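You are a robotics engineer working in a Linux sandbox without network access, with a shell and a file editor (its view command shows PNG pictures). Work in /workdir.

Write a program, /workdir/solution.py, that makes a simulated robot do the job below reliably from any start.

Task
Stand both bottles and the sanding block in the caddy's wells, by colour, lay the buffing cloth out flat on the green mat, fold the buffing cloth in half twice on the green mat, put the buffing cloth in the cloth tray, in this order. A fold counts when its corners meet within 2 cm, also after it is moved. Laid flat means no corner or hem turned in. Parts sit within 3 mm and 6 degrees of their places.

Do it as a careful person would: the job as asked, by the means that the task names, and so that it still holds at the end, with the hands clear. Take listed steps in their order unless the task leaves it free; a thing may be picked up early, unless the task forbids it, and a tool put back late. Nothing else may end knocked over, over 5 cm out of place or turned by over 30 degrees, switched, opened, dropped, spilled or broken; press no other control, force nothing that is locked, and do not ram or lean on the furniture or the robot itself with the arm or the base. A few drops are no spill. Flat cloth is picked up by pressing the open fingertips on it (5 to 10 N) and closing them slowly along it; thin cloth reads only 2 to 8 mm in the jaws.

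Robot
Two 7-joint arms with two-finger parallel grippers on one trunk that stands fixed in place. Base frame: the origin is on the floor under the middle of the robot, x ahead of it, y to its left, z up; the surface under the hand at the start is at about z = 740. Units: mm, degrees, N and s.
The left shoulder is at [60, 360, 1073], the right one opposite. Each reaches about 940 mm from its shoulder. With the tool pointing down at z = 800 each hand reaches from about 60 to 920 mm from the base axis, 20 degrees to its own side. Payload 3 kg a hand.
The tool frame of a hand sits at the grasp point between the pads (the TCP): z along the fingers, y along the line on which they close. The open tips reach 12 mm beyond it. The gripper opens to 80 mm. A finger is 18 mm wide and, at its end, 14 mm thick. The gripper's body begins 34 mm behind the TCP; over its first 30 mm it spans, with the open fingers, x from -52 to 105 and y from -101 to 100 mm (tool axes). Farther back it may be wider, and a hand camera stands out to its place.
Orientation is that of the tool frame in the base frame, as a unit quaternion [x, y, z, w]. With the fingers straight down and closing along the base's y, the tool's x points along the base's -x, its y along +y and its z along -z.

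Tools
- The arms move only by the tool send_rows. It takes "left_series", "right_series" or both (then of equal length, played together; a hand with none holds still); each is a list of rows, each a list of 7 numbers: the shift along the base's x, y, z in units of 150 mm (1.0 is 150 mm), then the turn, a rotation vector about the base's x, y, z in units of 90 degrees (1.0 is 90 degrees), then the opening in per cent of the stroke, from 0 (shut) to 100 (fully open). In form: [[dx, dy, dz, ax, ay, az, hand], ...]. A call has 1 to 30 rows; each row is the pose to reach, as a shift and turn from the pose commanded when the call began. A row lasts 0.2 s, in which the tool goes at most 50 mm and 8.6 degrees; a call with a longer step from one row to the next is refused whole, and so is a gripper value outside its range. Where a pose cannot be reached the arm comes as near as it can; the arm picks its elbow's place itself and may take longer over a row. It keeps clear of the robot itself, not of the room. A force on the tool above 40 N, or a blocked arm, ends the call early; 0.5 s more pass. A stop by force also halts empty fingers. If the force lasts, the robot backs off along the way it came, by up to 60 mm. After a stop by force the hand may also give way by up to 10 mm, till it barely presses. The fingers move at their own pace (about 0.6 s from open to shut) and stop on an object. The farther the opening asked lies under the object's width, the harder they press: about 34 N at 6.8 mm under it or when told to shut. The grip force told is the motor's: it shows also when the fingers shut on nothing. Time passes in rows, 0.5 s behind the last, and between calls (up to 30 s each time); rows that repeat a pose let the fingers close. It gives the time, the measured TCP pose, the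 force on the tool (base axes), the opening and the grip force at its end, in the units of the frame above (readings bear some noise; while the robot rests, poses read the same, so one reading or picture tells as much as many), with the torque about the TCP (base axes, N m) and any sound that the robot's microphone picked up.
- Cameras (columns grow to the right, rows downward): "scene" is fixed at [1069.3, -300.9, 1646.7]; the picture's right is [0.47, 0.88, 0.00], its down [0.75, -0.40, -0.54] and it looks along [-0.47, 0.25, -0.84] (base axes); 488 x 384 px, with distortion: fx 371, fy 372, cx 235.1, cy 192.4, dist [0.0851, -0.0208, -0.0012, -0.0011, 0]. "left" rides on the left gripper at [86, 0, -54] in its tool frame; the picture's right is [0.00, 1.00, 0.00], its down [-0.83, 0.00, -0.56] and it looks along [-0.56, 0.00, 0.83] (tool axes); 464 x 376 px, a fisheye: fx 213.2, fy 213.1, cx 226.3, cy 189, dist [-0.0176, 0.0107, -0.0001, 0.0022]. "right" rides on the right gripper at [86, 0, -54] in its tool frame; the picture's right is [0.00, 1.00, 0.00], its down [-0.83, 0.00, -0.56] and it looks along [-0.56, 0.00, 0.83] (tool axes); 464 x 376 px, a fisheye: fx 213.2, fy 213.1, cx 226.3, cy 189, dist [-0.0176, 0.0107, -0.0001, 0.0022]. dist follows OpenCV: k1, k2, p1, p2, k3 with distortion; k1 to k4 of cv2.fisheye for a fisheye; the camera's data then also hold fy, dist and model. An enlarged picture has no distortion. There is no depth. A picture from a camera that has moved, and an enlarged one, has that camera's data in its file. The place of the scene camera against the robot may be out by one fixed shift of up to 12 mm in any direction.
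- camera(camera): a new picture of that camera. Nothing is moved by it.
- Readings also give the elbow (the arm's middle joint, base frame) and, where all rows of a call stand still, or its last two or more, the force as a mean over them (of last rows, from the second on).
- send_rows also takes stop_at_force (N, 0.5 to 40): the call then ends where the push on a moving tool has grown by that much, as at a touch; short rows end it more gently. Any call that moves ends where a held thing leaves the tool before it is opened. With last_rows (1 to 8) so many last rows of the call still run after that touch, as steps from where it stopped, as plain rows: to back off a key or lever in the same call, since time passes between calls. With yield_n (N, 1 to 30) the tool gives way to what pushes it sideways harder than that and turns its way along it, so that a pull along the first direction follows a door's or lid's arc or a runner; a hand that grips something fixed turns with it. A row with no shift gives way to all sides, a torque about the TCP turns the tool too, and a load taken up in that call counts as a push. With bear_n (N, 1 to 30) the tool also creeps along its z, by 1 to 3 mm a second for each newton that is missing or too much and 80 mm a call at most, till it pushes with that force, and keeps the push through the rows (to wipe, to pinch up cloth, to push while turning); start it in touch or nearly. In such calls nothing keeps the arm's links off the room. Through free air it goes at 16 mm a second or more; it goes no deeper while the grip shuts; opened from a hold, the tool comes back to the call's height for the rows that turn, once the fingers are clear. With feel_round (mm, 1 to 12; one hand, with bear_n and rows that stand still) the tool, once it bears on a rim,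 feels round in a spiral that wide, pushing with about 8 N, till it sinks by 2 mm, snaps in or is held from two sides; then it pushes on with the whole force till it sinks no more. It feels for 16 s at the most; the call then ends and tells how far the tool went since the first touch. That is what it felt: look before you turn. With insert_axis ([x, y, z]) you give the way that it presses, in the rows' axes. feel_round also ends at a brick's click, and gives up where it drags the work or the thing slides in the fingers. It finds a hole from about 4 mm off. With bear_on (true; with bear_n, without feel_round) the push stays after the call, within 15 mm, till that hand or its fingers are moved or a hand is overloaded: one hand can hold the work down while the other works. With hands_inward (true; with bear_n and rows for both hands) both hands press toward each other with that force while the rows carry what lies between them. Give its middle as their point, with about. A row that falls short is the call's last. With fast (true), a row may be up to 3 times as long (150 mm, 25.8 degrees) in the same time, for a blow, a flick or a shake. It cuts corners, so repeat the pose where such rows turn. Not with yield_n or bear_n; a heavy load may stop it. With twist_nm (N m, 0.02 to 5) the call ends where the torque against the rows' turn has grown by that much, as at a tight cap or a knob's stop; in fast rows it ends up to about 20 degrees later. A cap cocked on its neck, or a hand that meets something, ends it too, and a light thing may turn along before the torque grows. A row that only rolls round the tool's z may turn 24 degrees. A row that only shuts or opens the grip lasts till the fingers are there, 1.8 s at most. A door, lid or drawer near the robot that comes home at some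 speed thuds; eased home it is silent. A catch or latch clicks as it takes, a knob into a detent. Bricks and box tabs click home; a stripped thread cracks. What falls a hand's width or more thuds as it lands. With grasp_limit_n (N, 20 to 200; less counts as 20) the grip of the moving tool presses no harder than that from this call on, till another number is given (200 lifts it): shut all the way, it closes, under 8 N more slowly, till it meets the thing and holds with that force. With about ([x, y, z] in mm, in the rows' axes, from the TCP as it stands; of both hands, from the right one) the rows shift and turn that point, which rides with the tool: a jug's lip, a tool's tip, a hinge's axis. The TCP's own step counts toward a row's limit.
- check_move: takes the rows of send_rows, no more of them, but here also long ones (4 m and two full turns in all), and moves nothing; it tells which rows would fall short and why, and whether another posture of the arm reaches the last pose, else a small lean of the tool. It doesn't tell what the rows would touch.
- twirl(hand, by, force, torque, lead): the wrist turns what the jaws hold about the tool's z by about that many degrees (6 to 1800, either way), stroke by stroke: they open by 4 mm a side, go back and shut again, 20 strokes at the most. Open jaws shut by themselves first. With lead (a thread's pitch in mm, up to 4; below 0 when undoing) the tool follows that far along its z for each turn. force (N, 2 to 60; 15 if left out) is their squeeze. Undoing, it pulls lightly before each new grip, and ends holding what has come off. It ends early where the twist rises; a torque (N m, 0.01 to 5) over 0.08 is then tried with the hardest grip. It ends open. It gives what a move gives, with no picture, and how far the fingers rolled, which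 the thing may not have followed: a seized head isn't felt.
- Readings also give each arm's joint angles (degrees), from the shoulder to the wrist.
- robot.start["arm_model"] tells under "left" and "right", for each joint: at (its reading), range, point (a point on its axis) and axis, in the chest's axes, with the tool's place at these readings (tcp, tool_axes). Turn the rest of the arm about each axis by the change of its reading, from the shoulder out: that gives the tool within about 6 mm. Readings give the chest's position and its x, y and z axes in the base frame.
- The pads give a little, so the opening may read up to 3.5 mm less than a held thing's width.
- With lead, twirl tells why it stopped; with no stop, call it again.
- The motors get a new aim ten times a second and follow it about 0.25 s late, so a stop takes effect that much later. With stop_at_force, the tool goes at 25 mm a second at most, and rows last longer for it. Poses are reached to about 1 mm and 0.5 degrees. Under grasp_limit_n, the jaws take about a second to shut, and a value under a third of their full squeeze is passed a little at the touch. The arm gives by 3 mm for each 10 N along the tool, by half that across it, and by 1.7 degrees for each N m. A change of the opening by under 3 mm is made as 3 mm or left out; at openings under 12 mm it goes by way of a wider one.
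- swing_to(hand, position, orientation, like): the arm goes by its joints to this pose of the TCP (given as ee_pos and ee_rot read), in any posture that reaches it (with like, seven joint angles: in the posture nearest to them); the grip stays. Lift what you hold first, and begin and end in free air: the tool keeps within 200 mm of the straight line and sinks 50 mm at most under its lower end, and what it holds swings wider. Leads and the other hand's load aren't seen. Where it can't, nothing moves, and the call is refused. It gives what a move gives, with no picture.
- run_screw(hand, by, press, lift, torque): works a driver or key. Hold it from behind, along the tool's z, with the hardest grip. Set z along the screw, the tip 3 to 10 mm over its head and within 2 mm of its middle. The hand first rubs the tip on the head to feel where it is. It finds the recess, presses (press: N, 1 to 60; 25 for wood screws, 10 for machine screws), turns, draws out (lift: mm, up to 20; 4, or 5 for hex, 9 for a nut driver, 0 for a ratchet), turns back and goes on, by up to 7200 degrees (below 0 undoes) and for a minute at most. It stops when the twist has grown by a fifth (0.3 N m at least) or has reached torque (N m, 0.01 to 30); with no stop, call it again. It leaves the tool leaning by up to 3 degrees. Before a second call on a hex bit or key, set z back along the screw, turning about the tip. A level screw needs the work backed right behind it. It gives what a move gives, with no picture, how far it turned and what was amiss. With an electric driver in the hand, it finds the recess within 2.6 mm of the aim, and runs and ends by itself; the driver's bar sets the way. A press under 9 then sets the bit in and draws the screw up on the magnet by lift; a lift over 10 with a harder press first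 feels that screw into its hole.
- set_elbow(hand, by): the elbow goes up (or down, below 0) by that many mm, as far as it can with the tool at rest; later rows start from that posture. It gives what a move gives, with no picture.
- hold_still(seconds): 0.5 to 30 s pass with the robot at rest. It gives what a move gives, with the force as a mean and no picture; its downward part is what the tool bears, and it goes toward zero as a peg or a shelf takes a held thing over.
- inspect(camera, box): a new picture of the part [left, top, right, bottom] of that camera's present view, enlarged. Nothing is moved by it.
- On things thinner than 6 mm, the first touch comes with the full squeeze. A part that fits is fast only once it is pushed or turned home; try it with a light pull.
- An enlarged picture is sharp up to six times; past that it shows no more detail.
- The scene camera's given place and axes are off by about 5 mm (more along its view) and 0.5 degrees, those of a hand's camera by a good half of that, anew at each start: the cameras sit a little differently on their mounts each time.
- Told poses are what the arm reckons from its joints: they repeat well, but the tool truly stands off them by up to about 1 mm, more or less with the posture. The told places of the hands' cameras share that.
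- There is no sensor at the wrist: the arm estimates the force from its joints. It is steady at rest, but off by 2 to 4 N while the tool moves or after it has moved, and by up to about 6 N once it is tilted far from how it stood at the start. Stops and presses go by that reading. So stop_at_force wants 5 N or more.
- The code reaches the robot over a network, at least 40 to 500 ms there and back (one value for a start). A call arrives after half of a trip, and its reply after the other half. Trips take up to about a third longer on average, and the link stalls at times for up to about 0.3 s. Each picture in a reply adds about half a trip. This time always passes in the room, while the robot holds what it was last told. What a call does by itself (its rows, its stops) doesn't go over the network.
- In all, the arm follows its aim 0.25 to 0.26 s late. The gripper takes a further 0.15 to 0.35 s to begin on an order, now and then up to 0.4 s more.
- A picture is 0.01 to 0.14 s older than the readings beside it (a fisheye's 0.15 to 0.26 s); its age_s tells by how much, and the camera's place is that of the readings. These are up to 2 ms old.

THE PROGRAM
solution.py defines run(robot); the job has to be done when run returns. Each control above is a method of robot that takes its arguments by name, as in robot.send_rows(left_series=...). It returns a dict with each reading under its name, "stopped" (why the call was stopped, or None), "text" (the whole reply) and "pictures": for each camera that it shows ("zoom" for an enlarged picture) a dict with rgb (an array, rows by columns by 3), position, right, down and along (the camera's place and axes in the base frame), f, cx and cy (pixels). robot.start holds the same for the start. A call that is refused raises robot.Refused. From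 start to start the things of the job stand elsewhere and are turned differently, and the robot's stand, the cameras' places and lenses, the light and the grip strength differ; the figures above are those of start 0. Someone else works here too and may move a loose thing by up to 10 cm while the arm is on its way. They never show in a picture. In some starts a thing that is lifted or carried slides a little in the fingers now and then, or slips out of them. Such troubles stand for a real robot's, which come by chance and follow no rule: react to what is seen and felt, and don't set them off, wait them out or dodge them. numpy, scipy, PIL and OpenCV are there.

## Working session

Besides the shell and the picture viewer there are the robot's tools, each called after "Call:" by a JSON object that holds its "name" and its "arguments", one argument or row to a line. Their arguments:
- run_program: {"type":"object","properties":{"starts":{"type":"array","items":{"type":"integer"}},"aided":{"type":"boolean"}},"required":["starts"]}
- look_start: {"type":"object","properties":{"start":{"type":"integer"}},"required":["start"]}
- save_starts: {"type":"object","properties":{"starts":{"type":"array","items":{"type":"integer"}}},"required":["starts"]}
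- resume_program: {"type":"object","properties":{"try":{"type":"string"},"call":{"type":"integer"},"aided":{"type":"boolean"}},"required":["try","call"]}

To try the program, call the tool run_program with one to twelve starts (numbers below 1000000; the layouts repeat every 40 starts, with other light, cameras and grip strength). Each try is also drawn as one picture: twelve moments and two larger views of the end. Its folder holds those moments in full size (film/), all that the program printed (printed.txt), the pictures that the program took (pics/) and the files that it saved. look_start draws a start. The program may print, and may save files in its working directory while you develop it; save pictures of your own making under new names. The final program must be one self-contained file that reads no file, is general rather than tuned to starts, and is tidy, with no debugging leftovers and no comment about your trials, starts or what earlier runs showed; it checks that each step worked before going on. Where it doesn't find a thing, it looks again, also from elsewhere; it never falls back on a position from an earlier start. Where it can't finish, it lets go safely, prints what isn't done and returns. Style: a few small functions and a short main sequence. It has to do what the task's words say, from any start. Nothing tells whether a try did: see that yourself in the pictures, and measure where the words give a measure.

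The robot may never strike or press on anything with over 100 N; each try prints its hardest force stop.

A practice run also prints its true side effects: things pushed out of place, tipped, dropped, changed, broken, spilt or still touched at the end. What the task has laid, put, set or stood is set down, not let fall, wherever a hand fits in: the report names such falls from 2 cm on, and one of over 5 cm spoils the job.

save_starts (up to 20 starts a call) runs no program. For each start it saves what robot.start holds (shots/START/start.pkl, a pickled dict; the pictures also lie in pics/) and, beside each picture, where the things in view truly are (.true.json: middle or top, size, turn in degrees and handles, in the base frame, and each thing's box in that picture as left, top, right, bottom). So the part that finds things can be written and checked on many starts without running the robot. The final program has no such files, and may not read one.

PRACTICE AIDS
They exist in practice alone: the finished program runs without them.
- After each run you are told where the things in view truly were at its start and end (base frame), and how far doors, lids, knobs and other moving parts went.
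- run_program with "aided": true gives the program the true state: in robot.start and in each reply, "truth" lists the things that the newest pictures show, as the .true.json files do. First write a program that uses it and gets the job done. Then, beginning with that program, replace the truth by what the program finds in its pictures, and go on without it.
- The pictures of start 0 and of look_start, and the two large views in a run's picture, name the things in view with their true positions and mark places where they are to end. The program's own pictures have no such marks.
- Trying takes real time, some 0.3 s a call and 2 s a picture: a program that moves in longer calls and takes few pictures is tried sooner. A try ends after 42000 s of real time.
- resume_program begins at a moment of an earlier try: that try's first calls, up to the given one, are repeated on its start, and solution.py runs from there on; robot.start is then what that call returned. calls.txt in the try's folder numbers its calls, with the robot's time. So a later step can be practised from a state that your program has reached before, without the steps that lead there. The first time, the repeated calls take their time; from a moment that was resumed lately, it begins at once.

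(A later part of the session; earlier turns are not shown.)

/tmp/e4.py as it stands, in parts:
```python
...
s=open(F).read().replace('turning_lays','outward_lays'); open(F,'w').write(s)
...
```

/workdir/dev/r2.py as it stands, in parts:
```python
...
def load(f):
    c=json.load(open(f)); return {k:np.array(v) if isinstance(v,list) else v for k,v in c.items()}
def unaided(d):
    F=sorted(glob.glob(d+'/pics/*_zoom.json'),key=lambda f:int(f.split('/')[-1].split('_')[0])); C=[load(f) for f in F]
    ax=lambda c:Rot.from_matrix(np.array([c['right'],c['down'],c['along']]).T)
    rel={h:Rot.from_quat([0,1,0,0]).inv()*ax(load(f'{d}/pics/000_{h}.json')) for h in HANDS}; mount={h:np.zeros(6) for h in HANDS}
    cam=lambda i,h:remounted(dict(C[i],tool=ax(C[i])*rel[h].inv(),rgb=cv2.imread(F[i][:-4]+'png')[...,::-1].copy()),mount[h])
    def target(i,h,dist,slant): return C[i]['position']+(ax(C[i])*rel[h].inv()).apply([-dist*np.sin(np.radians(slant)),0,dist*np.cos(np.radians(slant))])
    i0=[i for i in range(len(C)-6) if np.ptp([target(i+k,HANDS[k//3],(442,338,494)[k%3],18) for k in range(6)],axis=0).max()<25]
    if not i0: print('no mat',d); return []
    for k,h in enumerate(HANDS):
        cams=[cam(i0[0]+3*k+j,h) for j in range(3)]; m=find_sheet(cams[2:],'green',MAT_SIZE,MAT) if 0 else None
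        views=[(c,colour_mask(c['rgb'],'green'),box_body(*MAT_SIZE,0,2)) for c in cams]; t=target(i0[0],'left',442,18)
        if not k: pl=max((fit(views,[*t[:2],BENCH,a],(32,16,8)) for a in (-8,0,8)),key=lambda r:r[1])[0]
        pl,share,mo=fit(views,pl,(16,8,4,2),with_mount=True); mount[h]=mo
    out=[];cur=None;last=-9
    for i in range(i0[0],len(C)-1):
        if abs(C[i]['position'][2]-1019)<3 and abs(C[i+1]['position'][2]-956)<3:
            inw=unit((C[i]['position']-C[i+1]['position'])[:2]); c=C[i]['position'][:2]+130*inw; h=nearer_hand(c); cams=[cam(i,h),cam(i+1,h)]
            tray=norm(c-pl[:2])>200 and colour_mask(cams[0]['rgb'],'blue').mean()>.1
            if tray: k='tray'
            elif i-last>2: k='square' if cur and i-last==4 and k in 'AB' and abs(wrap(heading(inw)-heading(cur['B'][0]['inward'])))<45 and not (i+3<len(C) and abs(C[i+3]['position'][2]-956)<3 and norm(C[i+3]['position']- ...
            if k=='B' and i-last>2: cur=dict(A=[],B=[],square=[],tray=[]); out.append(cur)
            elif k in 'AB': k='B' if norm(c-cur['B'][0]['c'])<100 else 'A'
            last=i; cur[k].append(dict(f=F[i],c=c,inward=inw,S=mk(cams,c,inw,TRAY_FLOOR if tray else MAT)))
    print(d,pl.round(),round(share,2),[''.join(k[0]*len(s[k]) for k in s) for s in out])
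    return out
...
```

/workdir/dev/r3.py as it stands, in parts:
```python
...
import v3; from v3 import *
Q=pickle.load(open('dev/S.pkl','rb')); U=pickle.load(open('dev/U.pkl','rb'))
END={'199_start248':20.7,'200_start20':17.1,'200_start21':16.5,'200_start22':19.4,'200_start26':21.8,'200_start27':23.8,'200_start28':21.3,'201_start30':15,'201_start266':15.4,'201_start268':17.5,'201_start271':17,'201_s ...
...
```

View /workdir/dev/m1.png

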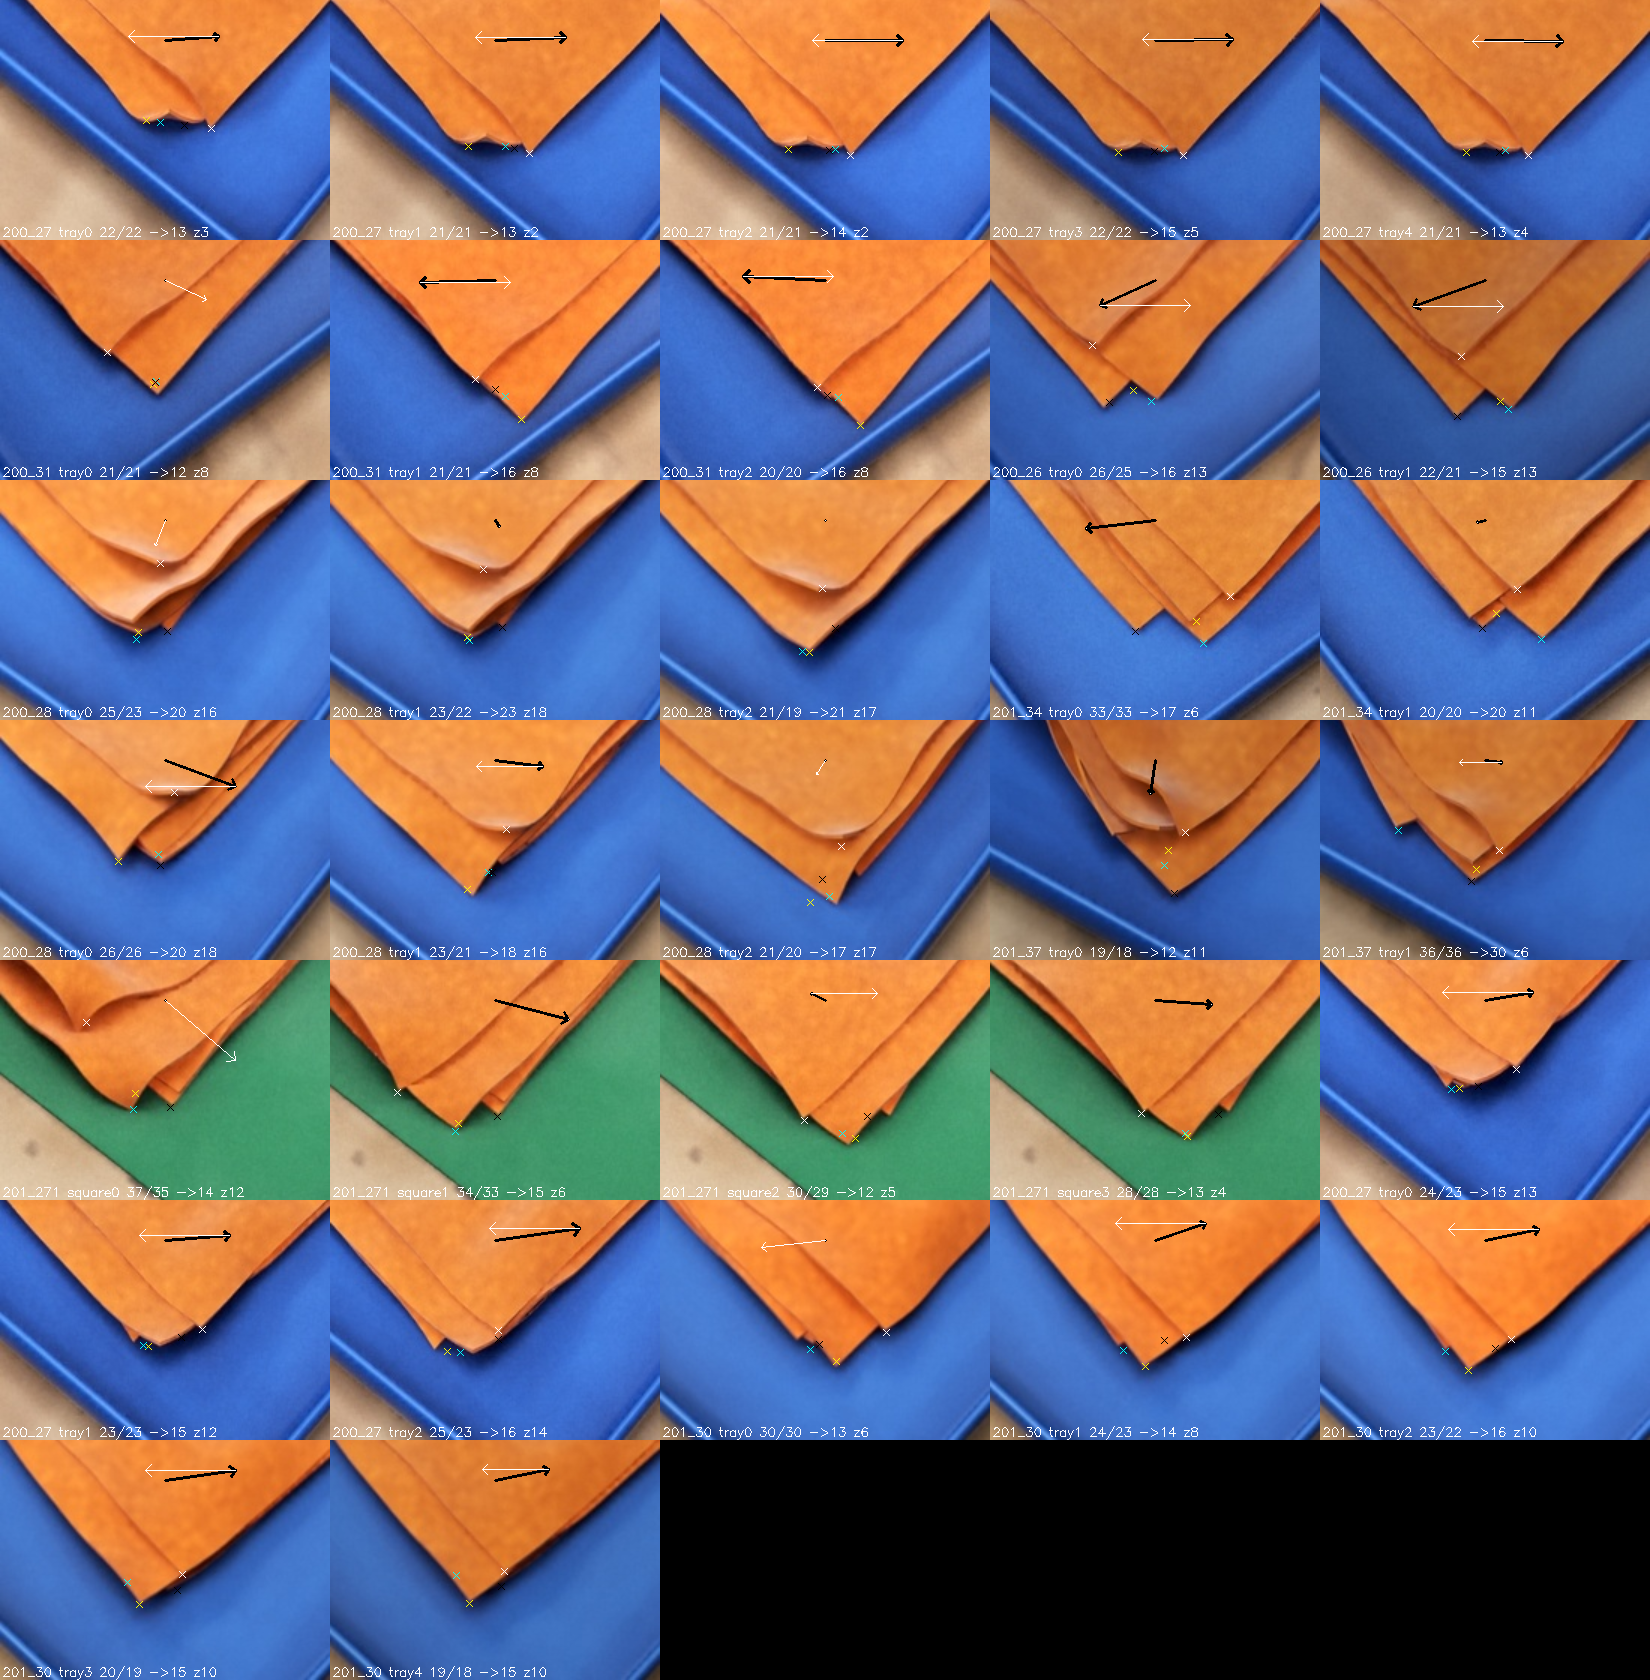

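```bash
cd /workdir && cat > dev/r16.py <<'EOF'
import sys,glob,pickle,cv2,numpy as np
U=pickle.load(open('dev/U.pkl','rb')); rows=[]; S=205
for a in sys.argv[1:]:
    r,j,off=a.split(':'); d='runs/'+r.replace('_','_start'); s=U[d][int(j)]; num=lambda f:int(f.split('/')[-1].split('_')[0])
    F=sorted(glob.glob(d+'/pics/*_zoom.json'),key=num); i=F.index(max((p['f'] for p in s['A']+s['B']),key=num))+2; T=[]
    for o in eval(off):
        im=cv2.imread(F[i+o][:-4]+'png'); z=S/max(im.shape[:2]); im=cv2.resize(im,None,fx=z,fy=z,interpolation=cv2.INTER_AREA); t=np.zeros((S,S,3),np.uint8); t[:im.shape[0],:im.shape[1]]=im[:S,:S]; cv2.putText(t,f'{r}:{j} {o} #{num(F[i+o])}',(2,S-5),0,.45,(255,255,255),1); T.append(t)
    rows.append(np.hstack(T+[0*t]*(8-len(T))))
cv2.imwrite('dev/m1.png',np.vstack(rows))
EOF
python3 dev/r16.py 200_22:0:0,1,2,4,7,8,9 201_266:0:0,1,2,4,8,11,12,13 201_268:0:-4,-2,0,1,2 201_268:1:-4,-2,0,1,2 200_24:0:-2,0,1,2,4,6,8 201_33:0:-2,0,1,2,4,6,8 201_36:0:-2,0,1,2,4,6,8,12 201_39:0:-2,0,1,2,4,6,8 201_266:1:-2,0,1,2,4,6,8
```

```text
(no output)
```

View /workdir/dev/m1.png

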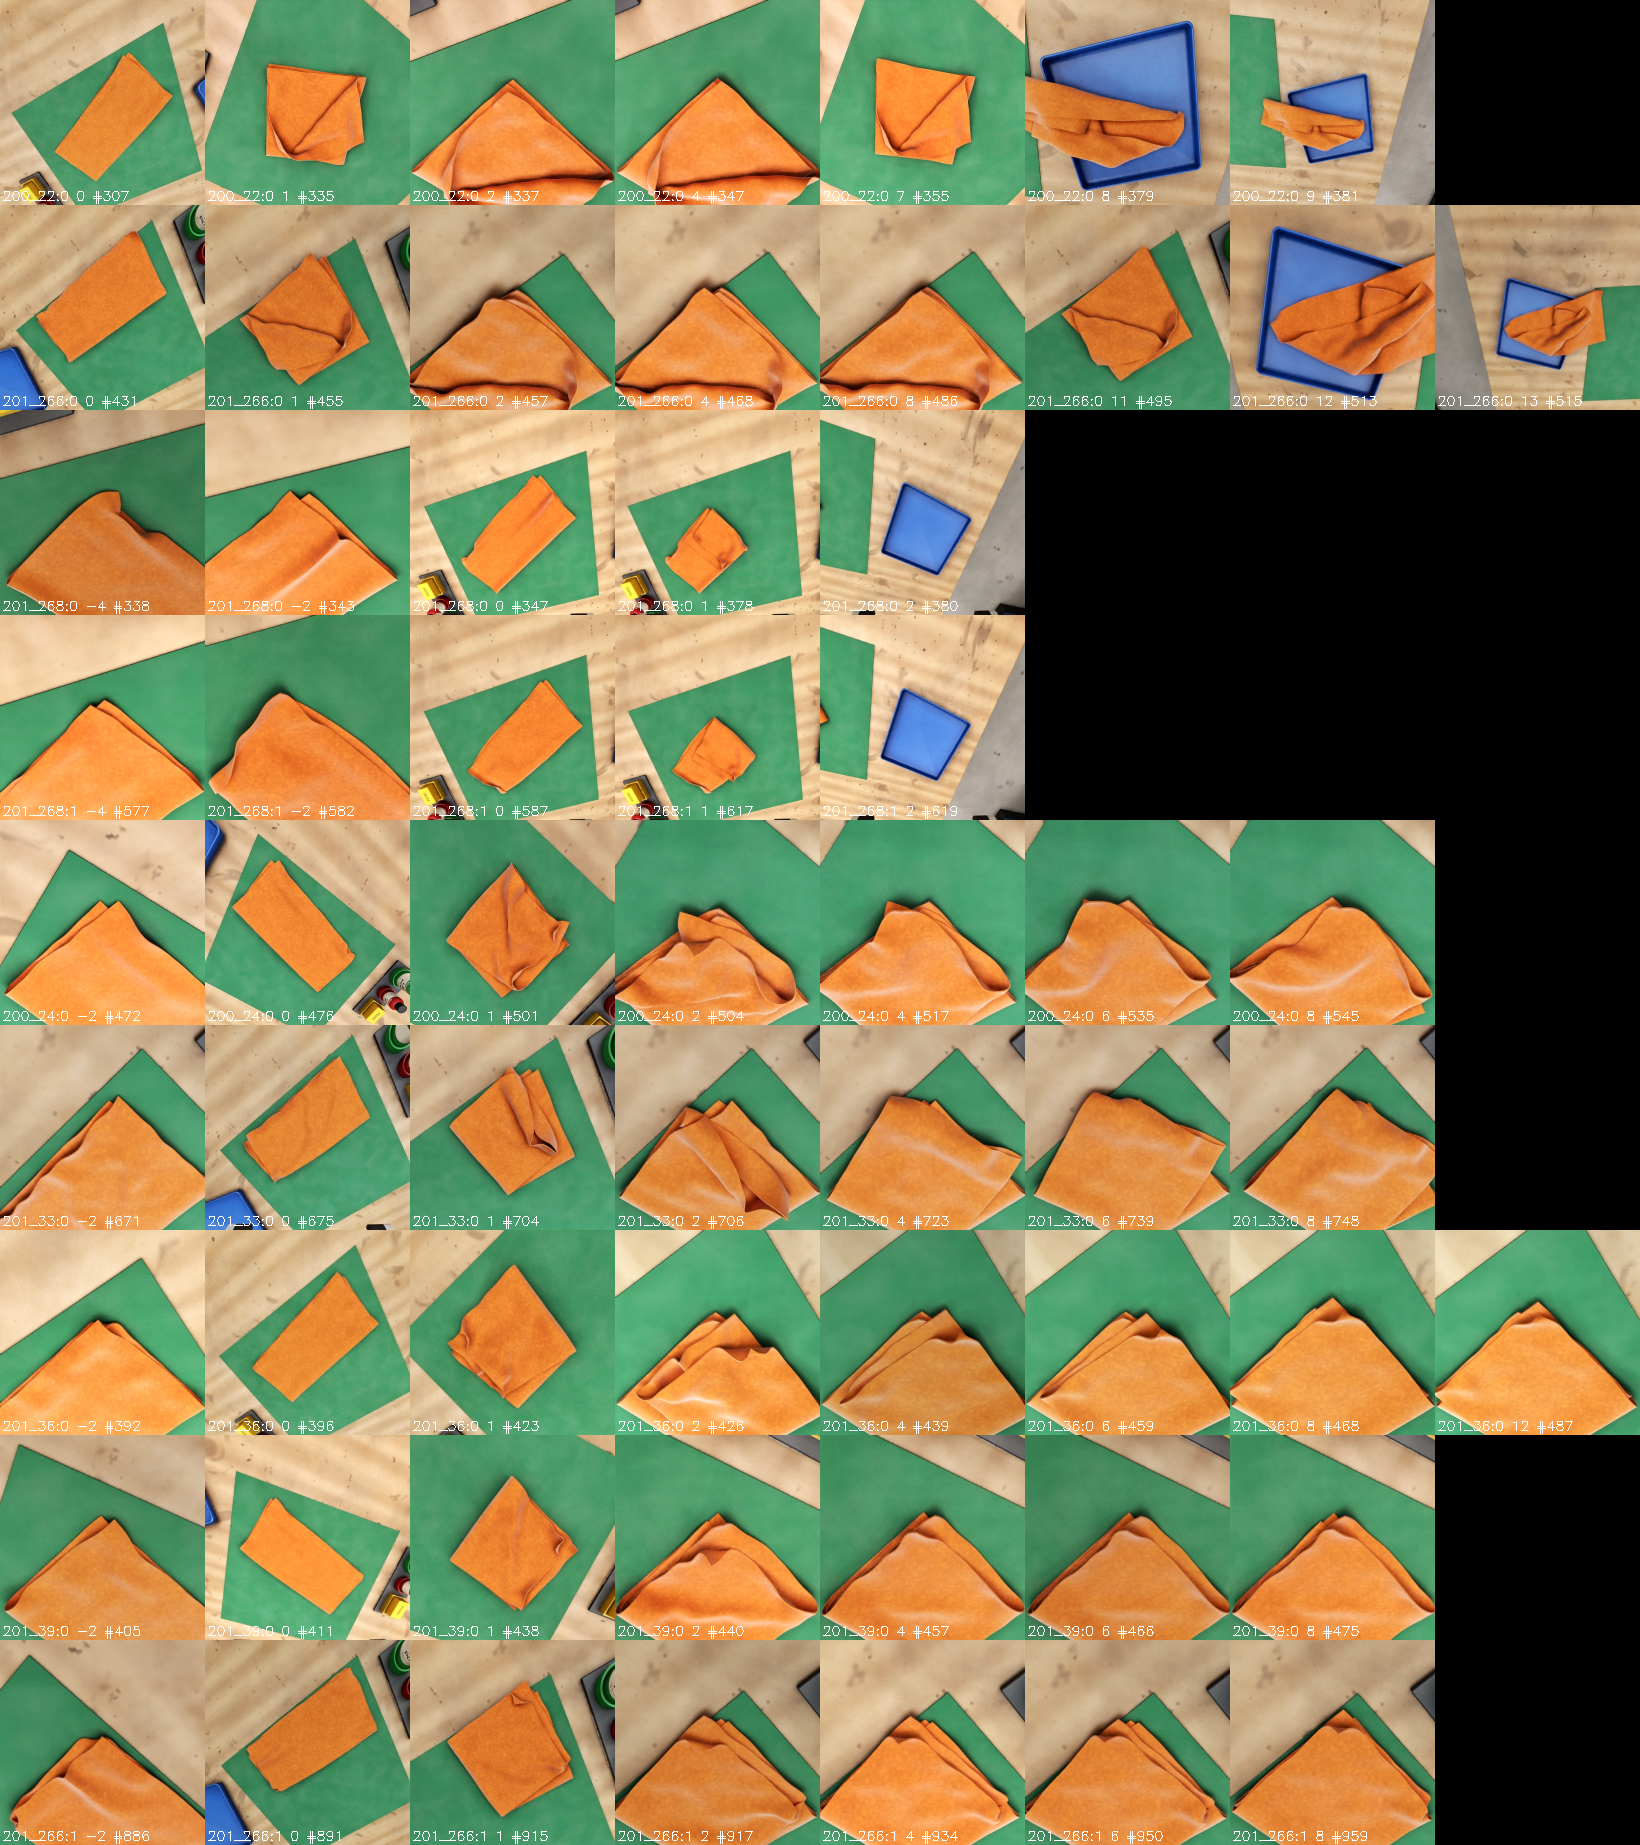

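```bash
cd /workdir && python3 - <<'EOF'
import cv2,numpy as np
L=[('200_start22',307),('200_start22',335),('201_start266',431),('201_start266',455),('201_start268',347),('201_start268',378),('201_start268',587),('201_start268',617)]
T=[]
for r,n in L:
    im=cv2.imread(f'runs/{r}/pics/{n}_zoom.png'); h,w=im.shape[:2]; im=im[int(.15*h):int(.9*h),int(.12*w):int(.88*w)]; T.append(cv2.resize(im,(420,420),interpolation=cv2.INTER_CUBIC))
cv2.imwrite('dev/m1.png',np.vstack([np.hstack(T[:4]),np.hstack(T[4:])]))
import glob
for r,a,b in (('200_start22',307,335),('201_start266',431,455),('201_start268',347,378),('201_start268',587,617),('201_start34',338,367),('201_start33',675,704),('200_start24',476,501)):
    C=[l.split() for l in open(f'runs/{r}/calls.txt')]; P=[i for i,c in enumerate(C) if c[3] in('camera','inspect')]; N=dict(zip(sorted({int(f.split('/')[-1].split('_')[0]) for f in glob.glob(f'runs/{r}/pics/*.png')})[1:],P))
    print(r,C[N[a]][:2],' '.join(f'{float(C[i][1])-float(C[i-1][1]):.1f}'+(''.join(C[i][4:])) for i in range(N[a]+1,N[b]+1)))
EOF
```

```text
200_start22 ['263', '608.9'] 4.1 6.0 2.7 2.1 1.9 1.1 1.1 1.3 0.9 1.4 1.3 2.9 1.9 2.5 3.1 1.9 1.6 2.5 2.3 1.7 3.4 5.3 1.7 3.5 1.5 0.2
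201_start266 ['380', '937.0'] 4.2 6.0 2.0 2.1 2.2 1.1 1.2 1.3 1.4 3.5 2.0 1.7 3.1 2.0 1.6 2.5 2.4 2.5 3.3 5.6 3.1 1.6 0.2
201_start268 ['301', '670.0'] 4.1 6.5 1.8 2.0 2.1 1.0 1.0 1.2 0.9 1.2 0.8 1.3 0.8 1.2 1.2 2.9 1.8 1.6 2.9 1.8 1.6 2.4 2.6 1.7 1.7 6.2 4.5 3.4 0.2
201_start268 ['530', '1211.1'] 4.0 6.8 1.8 2.6 2.0 1.0 1.0 1.3 0.8 1.3 1.2 0.8 1.3 0.8 1.2 2.8 1.9 1.6 3.5 1.8 1.9 2.4 2.5 1.4 1.8 5.4 4.5 3.4 0.1
201_start34 ['291', '662.4'] 4.0 2.2 6.0 1.8 2.0 1.9 0.9 1.0 1.2 1.1 0.7 1.3 0.7 1.2 2.7 1.8 1.5 2.8 1.7 1.4 2.3 2.2 1.5 3.2 6.1 3.5 0.1
201_start33 ['612', '1638.3'] 4.3 7.0 2.2 2.8 2.5 1.8 1.2 1.4 1.0 1.4 1.1 1.4 1.4 3.6 2.0 1.8 3.0 2.1 1.6 2.6 2.4 2.1 3.4 5.8 5.0 3.4 1.6 0.3
200_start24 ['421', '1096.7'] 3.4 1.7 6.3 2.1 2.3 2.3 1.3 1.3 1.5 1.4 3.2 2.0 2.0 3.0 2.1 1.7 2.7 2.5 3.1 3.6 5.7 1.8 3.8 0.4
```

View /workdir/dev/m1.png

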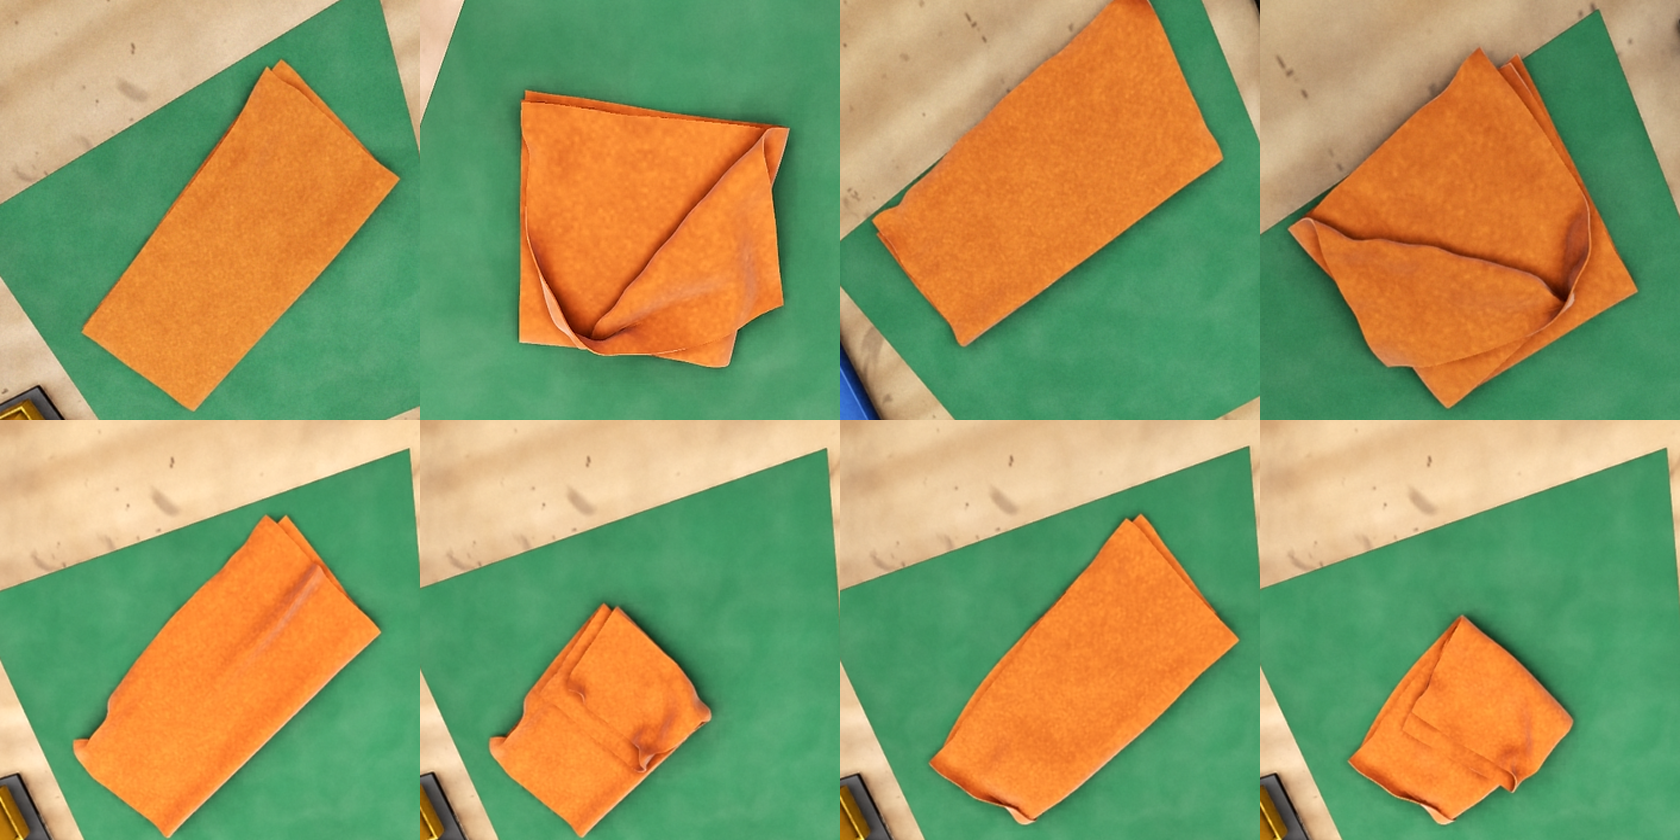

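```bash
cd /workdir && ls src && wc -l src/*.py && cat src/g_fold.py
```

```text
a_core.py
b_see.py
c1_partsee.py
c2_parts.py
d1_clothsee.py
d2_stack.py
e_hold.py
f_spread.py
g_fold.py
h_main.py
   299 src/a_core.py
   188 src/b_see.py
   231 src/c1_partsee.py
   249 src/c2_parts.py
   168 src/d1_clothsee.py
   148 src/d2_stack.py
   241 src/e_hold.py
   299 src/f_spread.py
   309 src/g_fold.py
    53 src/h_main.py
  2185 total


# ---------------------------------------------------------------- folding and stowing the cloth

MEET = 20.0                         # corners this close count as meeting
FOLD_GAP, LANDING = 50.0, 33.0      # scoop for the first fold, and how far short of the lower hem it ends
END_GAP, END_DEPTH, END_LANDING = 45.0, 1.9, 44.0       # the same at the end of the once folded cloth
END_WIDTH = 100.0                                       # between the hands at that end
SPINE_GAP, SPINE_DEPTH = 44.0, 3.1                      # scoop at the second crease
NEST = 14.0                         # the inner layer gains this much in the second fold
SHORT = np.array([[10], [3], [0], [0]])                 # how far the four layers draw back on the way to the tray
SHEAR = np.array([[1], [0.65], [0.3], [0]])             # how far they follow a sliding finger that presses firmly,
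BRUSH = np.array([[0.85], [0.3], [0.08], [0]])          # and one that barely touches


def seen_near(rig, hand, mat, xy):
    """The points of cloth round a place on the mat, from that place, as the camera of a holding hand shows them."""
    plan = Plan(picture(rig, hand), xy, 70, MAT + 3, 0.7)
    mask = ndimage.binary_opening(cloth_mask(plan, mat), iterations=2)
    return plan.points[mask.ravel() & (mat.inset(plan.points[:, :2]) > -1), :2] - xy


def corner_near(rig, hand, mat, xy, back, out):
    """The corner of the lying cloth near a place, whose two edges face these ways."""
    points = seen_near(rig, hand, mat, xy)
    if len(points) < 500:
        return xy
    points = points[np.linalg.norm(points - points[np.argmax(points @ (out + back))], axis=1) < 30]
    return xy + np.percentile(points @ back, 98) * back + np.percentile(points @ out, 99) * out


def at_edge(spots, outline, inward, gap):
    """The poses of a scoop, each shifted to where the edge truly is in front of its fingers."""
    def shift(xy):
        points = outline[np.abs((outline - xy) @ left_of(inward)) < 13] - xy
        return min(points @ inward, default=SHY - gap) + gap - SHY

    return {h: changed(q, xy=q[:2] + shift(q[:2] + TIP * finger_way(q)[:2]) * inward) for h, q in spots.items()}


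def smooth_corner(rig, corner, across, along):
    """Smooths a corner next to a grip: twice across the edge that was gripped, and once along it."""
    for inset in (13, 36):
        smooth(rig, corner + inset * along + 6 * across, across, END_DEPTH)
    smooth(rig, corner + 6 * along + 18 * across, along, END_DEPTH)


def zigzag(start, angle, steps, obstacles=NOTHING):
    """Stations for a hem: so far beyond a start, and so high. The hands tilt along the hem where they lack room."""
    def station(run, z):
        return min((pair_poses(start + run * way(angle - 90), MAT + z, angle, WIDTH, tilt * way(angle))
                    for tilt in (0, 8, -8, 16, -16, 24, -24)), key=lambda poses: -min(5, room(poses, obstacles)))

    return [station(*step) for step in steps]


def reaching_pair(middle, z, angle):
    """Both hands one behind the other, tilted as far as the farther one needs it and lifted clear of the bench."""
    for tilt in range(0, 31, 2):
        poses = pair_poses(middle, z, angle, END_WIDTH, tilt * np.sign(way(angle)[0]) * way(angle))
        if all(stretch(h, q) < ARM_SPAN for h, q in poses.items()):
            break
    lift = max(0, 9 - min(map(body_height, poses.values())))
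    return {h: changed(q, z=z + lift) for h, q in poses.items()}


def end_over_end(obstacles, a, b, outline=NOTHING[:0, :2]):
    """The cost, the poses to scoop and those to carry for the easiest way to lay corner a of the once folded cloth
    onto corner b. Its open side runs between them and faces the robot."""
    def opened(spots):
        return {h: scooping(q, inward, END_DEPTH, END_GAP) for h, q in spots.items()}

    options, inward = [], unit(b - a)
    across = -left_of(inward) * np.sign(inward[1])
    for inset, (tilt, splay), near in itertools.product((30, 20), ((0, 22), (7, 22), (10, 19)), HANDS):
        start, angle = a + (inset + END_WIDTH / 2) * across, 90 + wrap(heading(-SIDE[near] * across) - 90)
        spots = pair_poses(start + (END_GAP - SHY) * inward, MAT + 17, angle, END_WIDTH, tilt * across, splay)
        path = [reaching_pair(start + run * inward - across, MAT + z, angle)
                for run, z in ((105, 88), (HALF, 108), (200, 96), (norm(b - a) - END_LANDING, 48))]
        cost = strain(opened(spots), obstacles, True) + strain(path[-1], obstacles, True)
        spots = at_edge(spots, outline, inward, END_GAP)
        spots[near][:2] -= 12 * inward
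        cost += 20 * max(0, *(stretch(h, q) - ARM_SPAN - 10 for h, q in opened(spots).items()))
        options.append((cost + tilt + 10 * (22 - splay) + 10 * (30 - inset), spots, path))
    return min(options, key=first)


def place_for_folds(mat, obstacles, side):
    """Where the open side of the once folded cloth is best laid, for its end on this side to be folded over:
    its middle and its angle."""
    def cost(start, angle):
        end = side * HALF * way(angle)
        return (sum(end_over_end(obstacles, start + error + end, start + error - end)[0]
                    for error in ((10, -15), (10, 15)))
                + sum(strain(s, obstacles) for s in zigzag(start - end / 12, angle, [(210, 130), (LANDING, 22)]))
                + 6 * max(0, 20 + overhang(mat, start + HALF / 2 * way(angle - 90), angle, (CLOTH, HALF))))

    return min(((mat.at(u + 2.4 * turn, v), mat.angle + 90 + side * turn)
                for u in (-168, -181) for v in range(-40, 41, 16) for turn in range(0, 25, 6)),
               key=lambda place: cost(*place))


def lay_half_over(rig, mat, sheet, side, start, angle):
    """Lifts the flat cloth by its near hem, lays half of it away from the robot and the other half back on top,
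    onto the lower corners as they are seen. Returns those corners."""
    _, spots, middle = min(((*hem_grasp(mat, rig.obstacles, m, unit(sheet.centre - m), WIDTH), m)
                            for m in sheet.middles if m[0] < sheet.centre[0] - 60), key=first)
    inward = unit(sheet.centre - middle)
    facing = heading(inward) + 90
    lift = (zigzag(middle, facing, [(60, 150)])
            + swing(middle + 90 * inward, facing, start - 66 * way(angle - 90), angle, MAT + 315, WIDTH))
    lay = zigzag(start, angle, ((-66, 270), (210, 130), (170, 108), (120, 78)))
    require(spots and scoop(rig, at_edge(spots, sheet.outline, inward, FOLD_GAP), inward, HEM_DEPTH, FOLD_GAP)
            and carry(rig, lift, hold=5) and carry(rig, lay, step=22, hold=1), 'the first fold was not made')
    for steps in ([(LANDING + 30, 62)], [(LANDING + 12, 38), (LANDING, 22)]):
        left, right = (corner_near(rig, h, mat, start + SIDE[h] * HALF * way(angle),
                                   way(angle + 90), SIDE[h] * way(angle))
                       for h in HANDS)
        log('  corners', left.round(), right.round(), ((left + right) / 2 - start).round())
        start, angle = (left + right) / 2 - side * 6 * way(angle), heading(left - right)
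        require(carry(rig, zigzag(start, angle, steps, rig.obstacles), step=15, hold=1), 'the first fold was not made')
    let_go(rig, HANDS)
    for end in (1, -1):
        smooth_corner(rig, start + end * HALF * way(angle), way(angle - 90), -end * way(angle))
    return left, right


def take_end(rig, spots, near, inward):
    """Grips both layers at an end by their faces. The hand at the crease goes first and raises the edge for the other.
    If that one gets a single layer only, the end is laid back."""
    far = OTHER[near]
    closer = unit((spots[near] - spots[far])[:2])
    raised = {far: changed(spots[far], xy=spots[far][:2] + 12 * inward + 13 * closer, z=MAT + 52),
              near: changed(spots[near], xy=spots[near][:2] + 20 * inward, z=MAT + 42)}
    depths = pin(rig, spots, inward, END_DEPTH, END_GAP)
    if not depths:
        return False
    if all(gather(rig, {h: spots[h]}, inward, depths, END_GAP) and carry(rig, [{h: q}], step=10, exact=True)
           for h, q in raised.items()) and rig.opening(near) > 2.15:
        return True
    log('RESULT dropped end', rig.opening(near), rig.opening(far))
    if holds(rig, [far]):
        rig.move({h: [changed(q, xy=q[:2] - 22 * inward, z=q[2] + 4)] for h, q in spots.items()}, step=10, exact=True)
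    return False


def lay_end_over(rig, strip, a, b):
    """Lays the end of the once folded cloth that has corner a onto the one with corner b.
    The opening hands go on forward as far as there is room, so that the gripped edge does not fall back."""
    inward, (_, spots, path) = unit(b - a), end_over_end(rig.obstacles, a, b, strip.outline)
    near = min(HANDS, key=lambda h: norm(spots[h][:2] - a))
    if not take_end(rig, spots, near, inward):
        return False
    dbg_end(rig, near, inward, 'shut')
    if not carry(rig, path[:2], step=18, hold=1, exact=True):
        return False
    dbg_end(rig, near, inward, 'up')
    if not carry(rig, path[2:], step=18, hold=1, exact=True):
        return False
    onward = next((run for run in range(30, 0, -5) if room(path[-1], rig.obstacles - [*run * inward, 0]) > 6), 0)
    log('RESULT fold2', near, 0, rig.opening(near), rig.opening(OTHER[near]), onward, '@', rig.robot.calls)
    rig.grip(HANDS, [16, 30])
    rig.move({h: [changed(q, xy=q[:2] + onward * inward, z=q[2] + up, gap=30) for up in (5, 90)]
              for h, q in path[-1].items()}, step=10)
    return True


def spine_of(square, lead):
    """The middle of the second crease, which faces about this way, and the way that it faces."""
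    middles = np.roll(square.middles, -np.argmax(square.middles @ lead), axis=0)
    return middles[0], unit(middles[0] - middles[2] + left_of(middles[3] - middles[1]))


def draw_into_tray(rig, hand, tray, square, lead):
    """Takes the folded cloth by its second crease, which faces this way, and draws it over the rim into the tray.
    The grip is well away from the open side, where it would pull the layers apart."""
    middle, lead = spine_of(square, lead)
    middle, into = middle - SIDE[hand] * 28 * left_of(lead), SIDE[hand] * tray.axes[1]
    spots = at_edge({hand: pose(middle, MAT + 17, yaw_for(hand, middle, heading(lead) + 90, 180), gap=0)},
                    square.outline, -lead, SPINE_GAP)
    q, turn = spots[hand], wrap(heading(into) - heading(lead))
    stops = (-8, -110, 830), (22, 15, 830), (31, 48, 800), (36, 68, TRAY_FLOOR + 20)
    path = [changed(q, z=830)] + [changed(q, xy=tray.at(u, SIDE[hand] * v), z=z, yaw=q[3] + turn) for u, v, z in stops]
    if not scoop(rig, spots, -lead, SPINE_DEPTH, SPINE_GAP):
        return False
    dbg_end(rig, hand, -lead, 'spine')
    if not carry(rig, [{hand: p} for p in path], step=15, hold=1):
        return False
    dbg_end(rig, hand, -into, 'laid')
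    let_go(rig, [hand])
    return True


def folded_shape(rig, mat, xy, long):
    """The sides of the folded cloth round a place, which must be half as wide as the cloth and this long."""
    view = see_cloth(rig, mat, xy, long / 2 + 62)
    dbg(rig, 's', view)
    quad = Quad(view.outline)
    log('RESULT shape', np.round(quad.spans), round(quad.blunt), round(quad.ragged), 'call', rig.robot.calls)
    require(quad.matches(HALF + 5, long, 32), 'the cloth is not folded in half')
    return quad


def match_pairs(rig, strip, corners):
    """Slides the upper corners of the once folded cloth onto the lower ones; the first one stays short by what it will
    gain in the second fold. Returns guesses at the two corners of each end."""
    aims = np.array([(NEST - 1, 6), (5, 0)]) @ [unit(corners[1] - corners[0]), unit(strip.middles[3] - strip.centre)]
    ends, unsure = [scattered([*corner, MAT], 0, 5) for corner in corners], {0, 1}
    for attempt, k in itertools.product(range(4), (1, 0)):
        if k in unsure:
            inward = strip.inward(corners[k])
            stack = Stack(rig, corners[k], inward, MAT)
            ends[k] = stack.sift(scattered(ends[k], 0, 1.5), SHEAR[::3])
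            dbg_stack(rig, stack, ends[k])
            shift = (ends[k][:, 1].mean(0) - stack.top)[:2] + aims[k]
            if attempt == 3 or norm(shift) < 5 + 1.5 * attempt:
                insist(rig, norm(shift) < 10 + 2 * wear(rig) and apart(ends[k][..., :2]).mean() < MEET,
                       'the corners of the first fold do not meet')
                insist(rig, not stack.tucked, 'a corner of the first fold is tucked under')
                unsure.remove(k)
            else:
                nudge(rig, stack.top[:2] + 22 * inward, inward, MAT, shift)
                unsure |= {1 - k} if norm(shift) > 17 else set()
    return ends


def best_strokes(guesses, inward):
    """The firm stroke, and the light one after it, that bring the corners closest together: how wide apart they
    would be, and the two strokes. Going there and back round the closed corner moves the middle layers alone."""
    def outcome(firm, light):
        gap = apart(guesses + SHEAR * firm + BRUSH * light).clip(11).mean()
        return gap + 0.13 * norm(firm + BRUSH[0] * light) + 0.06 * norm(light) + 0.4 * light.any(), gap, firm, light

    strokes = [s for s in np.mgrid[-30:31:2.5, -30:31:2.5, :1].reshape(3, -1).T if norm(s) < 31]
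    returns = np.outer((0, 14, -14, 22, -22, 30, -30), [*left_of(inward), 0])
    pairs = [*itertools.product(strokes, returns), *itertools.product(returns[:1], strokes)]
    return min(itertools.starmap(outcome, pairs), key=first)[1:]


def match_stack(rig, square, guesses, floor):
    """Slides the upper layers at the open corner onto the lower ones, and on the mat first sweeps down a top layer that
    stands up or has fallen back. Takes and returns guesses at the four corners."""
    for attempt in range(8):
        corner = guesses[:, 3, :2].mean(0)
        inward = square.inward(corner)
        stack = Stack(rig, corner, inward, floor)
        guesses = stack.sift(scattered(guesses, 0, 3, 2, 1.2), SHEAR)
        dbg_stack(rig, stack, guesses)
        gap, firm, light = best_strokes(guesses[:150], inward)
        if floor == MAT and attempt < 2 and stack.neat < 0.8 + 0.04 * attempt:
            log('RESULT WOULD sweep2')
            for inset in (62, 0):
                smooth(rig, corner + inset * inward, inward, END_DEPTH)
        elif floor == MAT and not attempt and stack.tip[2] > 14:
            log('RESULT WOULD sweep')
            smooth(rig, stack.top[:2], inward, END_DEPTH)
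        elif (attempt == 7 or np.percentile(apart(guesses), 80) < min(15 + 1.5 * attempt, 18.5)
              or gap > apart(guesses[:150]).mean() - 0.7):
            break
        elif light.any():
            log('RESULT WOULD ratchet', round(norm(firm)), round(norm(light)))
            nudge(rig, stack.top[:2] + (26 + norm(firm) / 3) * inward - firm[:2] / 2,
                  inward, floor, firm[:2], light[:2])
            guesses = guesses + SHEAR * firm + BRUSH * light
        else:
            nudge(rig, stack.top[:2] + 24 * inward, inward, floor, 1.15 * firm[:2] - inward)
    insist(rig, stack.neat > 0.865 - 0.02 * wear(rig), 'a corner of the cloth is turned in')
    insist(rig, np.median(apart(guesses)) < MEET + 1 + wear(rig), 'the corners of the folded cloth do not meet')
    return guesses


def stacked(ends, ahead):
    """Guesses at the four corners once the first end is folded this way onto the other."""
    guesses, offset = ends[1][:, [1, 1, 0, 1]], 0.8 * (ends[0][:, 0] - ends[0][:, 1])
    guesses[:, 1] += offset + np.outer(NEST + 2 - 2 * offset @ ahead, ahead)
    guesses[:, 1, :2] -= 4 * left_of(ahead) * np.sign(ahead[1])
    return scattered(guesses, 0, 6, 2.5, 1)


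def fold_again(rig, mat, a, b):
    """Folds the cloth in half once more, the end at corner a onto that at corner b.
    Returns its sides, the way that the new crease faces, and guesses at the corners."""
    for _ in range(3):
        ends = match_pairs(rig, folded_shape(rig, mat, mat.at(-70, 0), CLOTH), (a, b))
        a, b = (guesses[:, 1, :2].mean(0) for guesses in ends)
        strip = folded_shape(rig, mat, mat.at(-70, 0), CLOTH)
        if lay_end_over(rig, strip, a, b):
            square = folded_shape(rig, mat, strip.centre + (b - a) / 4, HALF + 5)
            return square, unit(a - b), match_stack(rig, square, stacked(ends, np.array([*unit(b - a), 0])), MAT)
        let_go(rig, HANDS)
    raise Failed('the second fold was not made')


def stow(rig, mat, tray, square, lead, guesses):
    """Puts the folded cloth in the tray, and sets its corners right again.
    The lower ones keep their place against the crease."""
    hand = 'left' if mat.local(tray.centre)[1] > 0 else 'right'
    for _ in range(3):
        square = folded_shape(rig, mat, square.centre, HALF + 5)
        if draw_into_tray(rig, hand, tray, square, lead):
            stowed = folded_shape(rig, mat, tray.centre, HALF + 5)
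            log('RESULT in tray', (tray.local(stowed.centre) * [1, SIDE[hand]]).round(), round(tray.inset(stowed.outline).min()), round(SIDE[hand] * wrap(heading(stowed.middles[0] - stowed.middles[2]) - tray.angle, 90)))
            require(tray.inset(stowed.outline).min() > -6, 'the cloth does not lie in the tray')
            (old, faced), (new, faces) = spine_of(square, lead), spine_of(stowed, SIDE[hand] * tray.axes[1])
            moved = put((guesses + SHORT * [*faced, 0] - [*old, MAT]).reshape(-1, 3),
                        [*(new - 4 * faces), TRAY_FLOOR, heading(faces) - heading(faced)]).reshape(guesses.shape)
            return match_stack(rig, stowed, scattered(scattered(moved, 5), 0, 4, 2, 0), TRAY_FLOOR)
        put_down(rig, mat)
    raise Failed('the cloth was not put in the tray')
```

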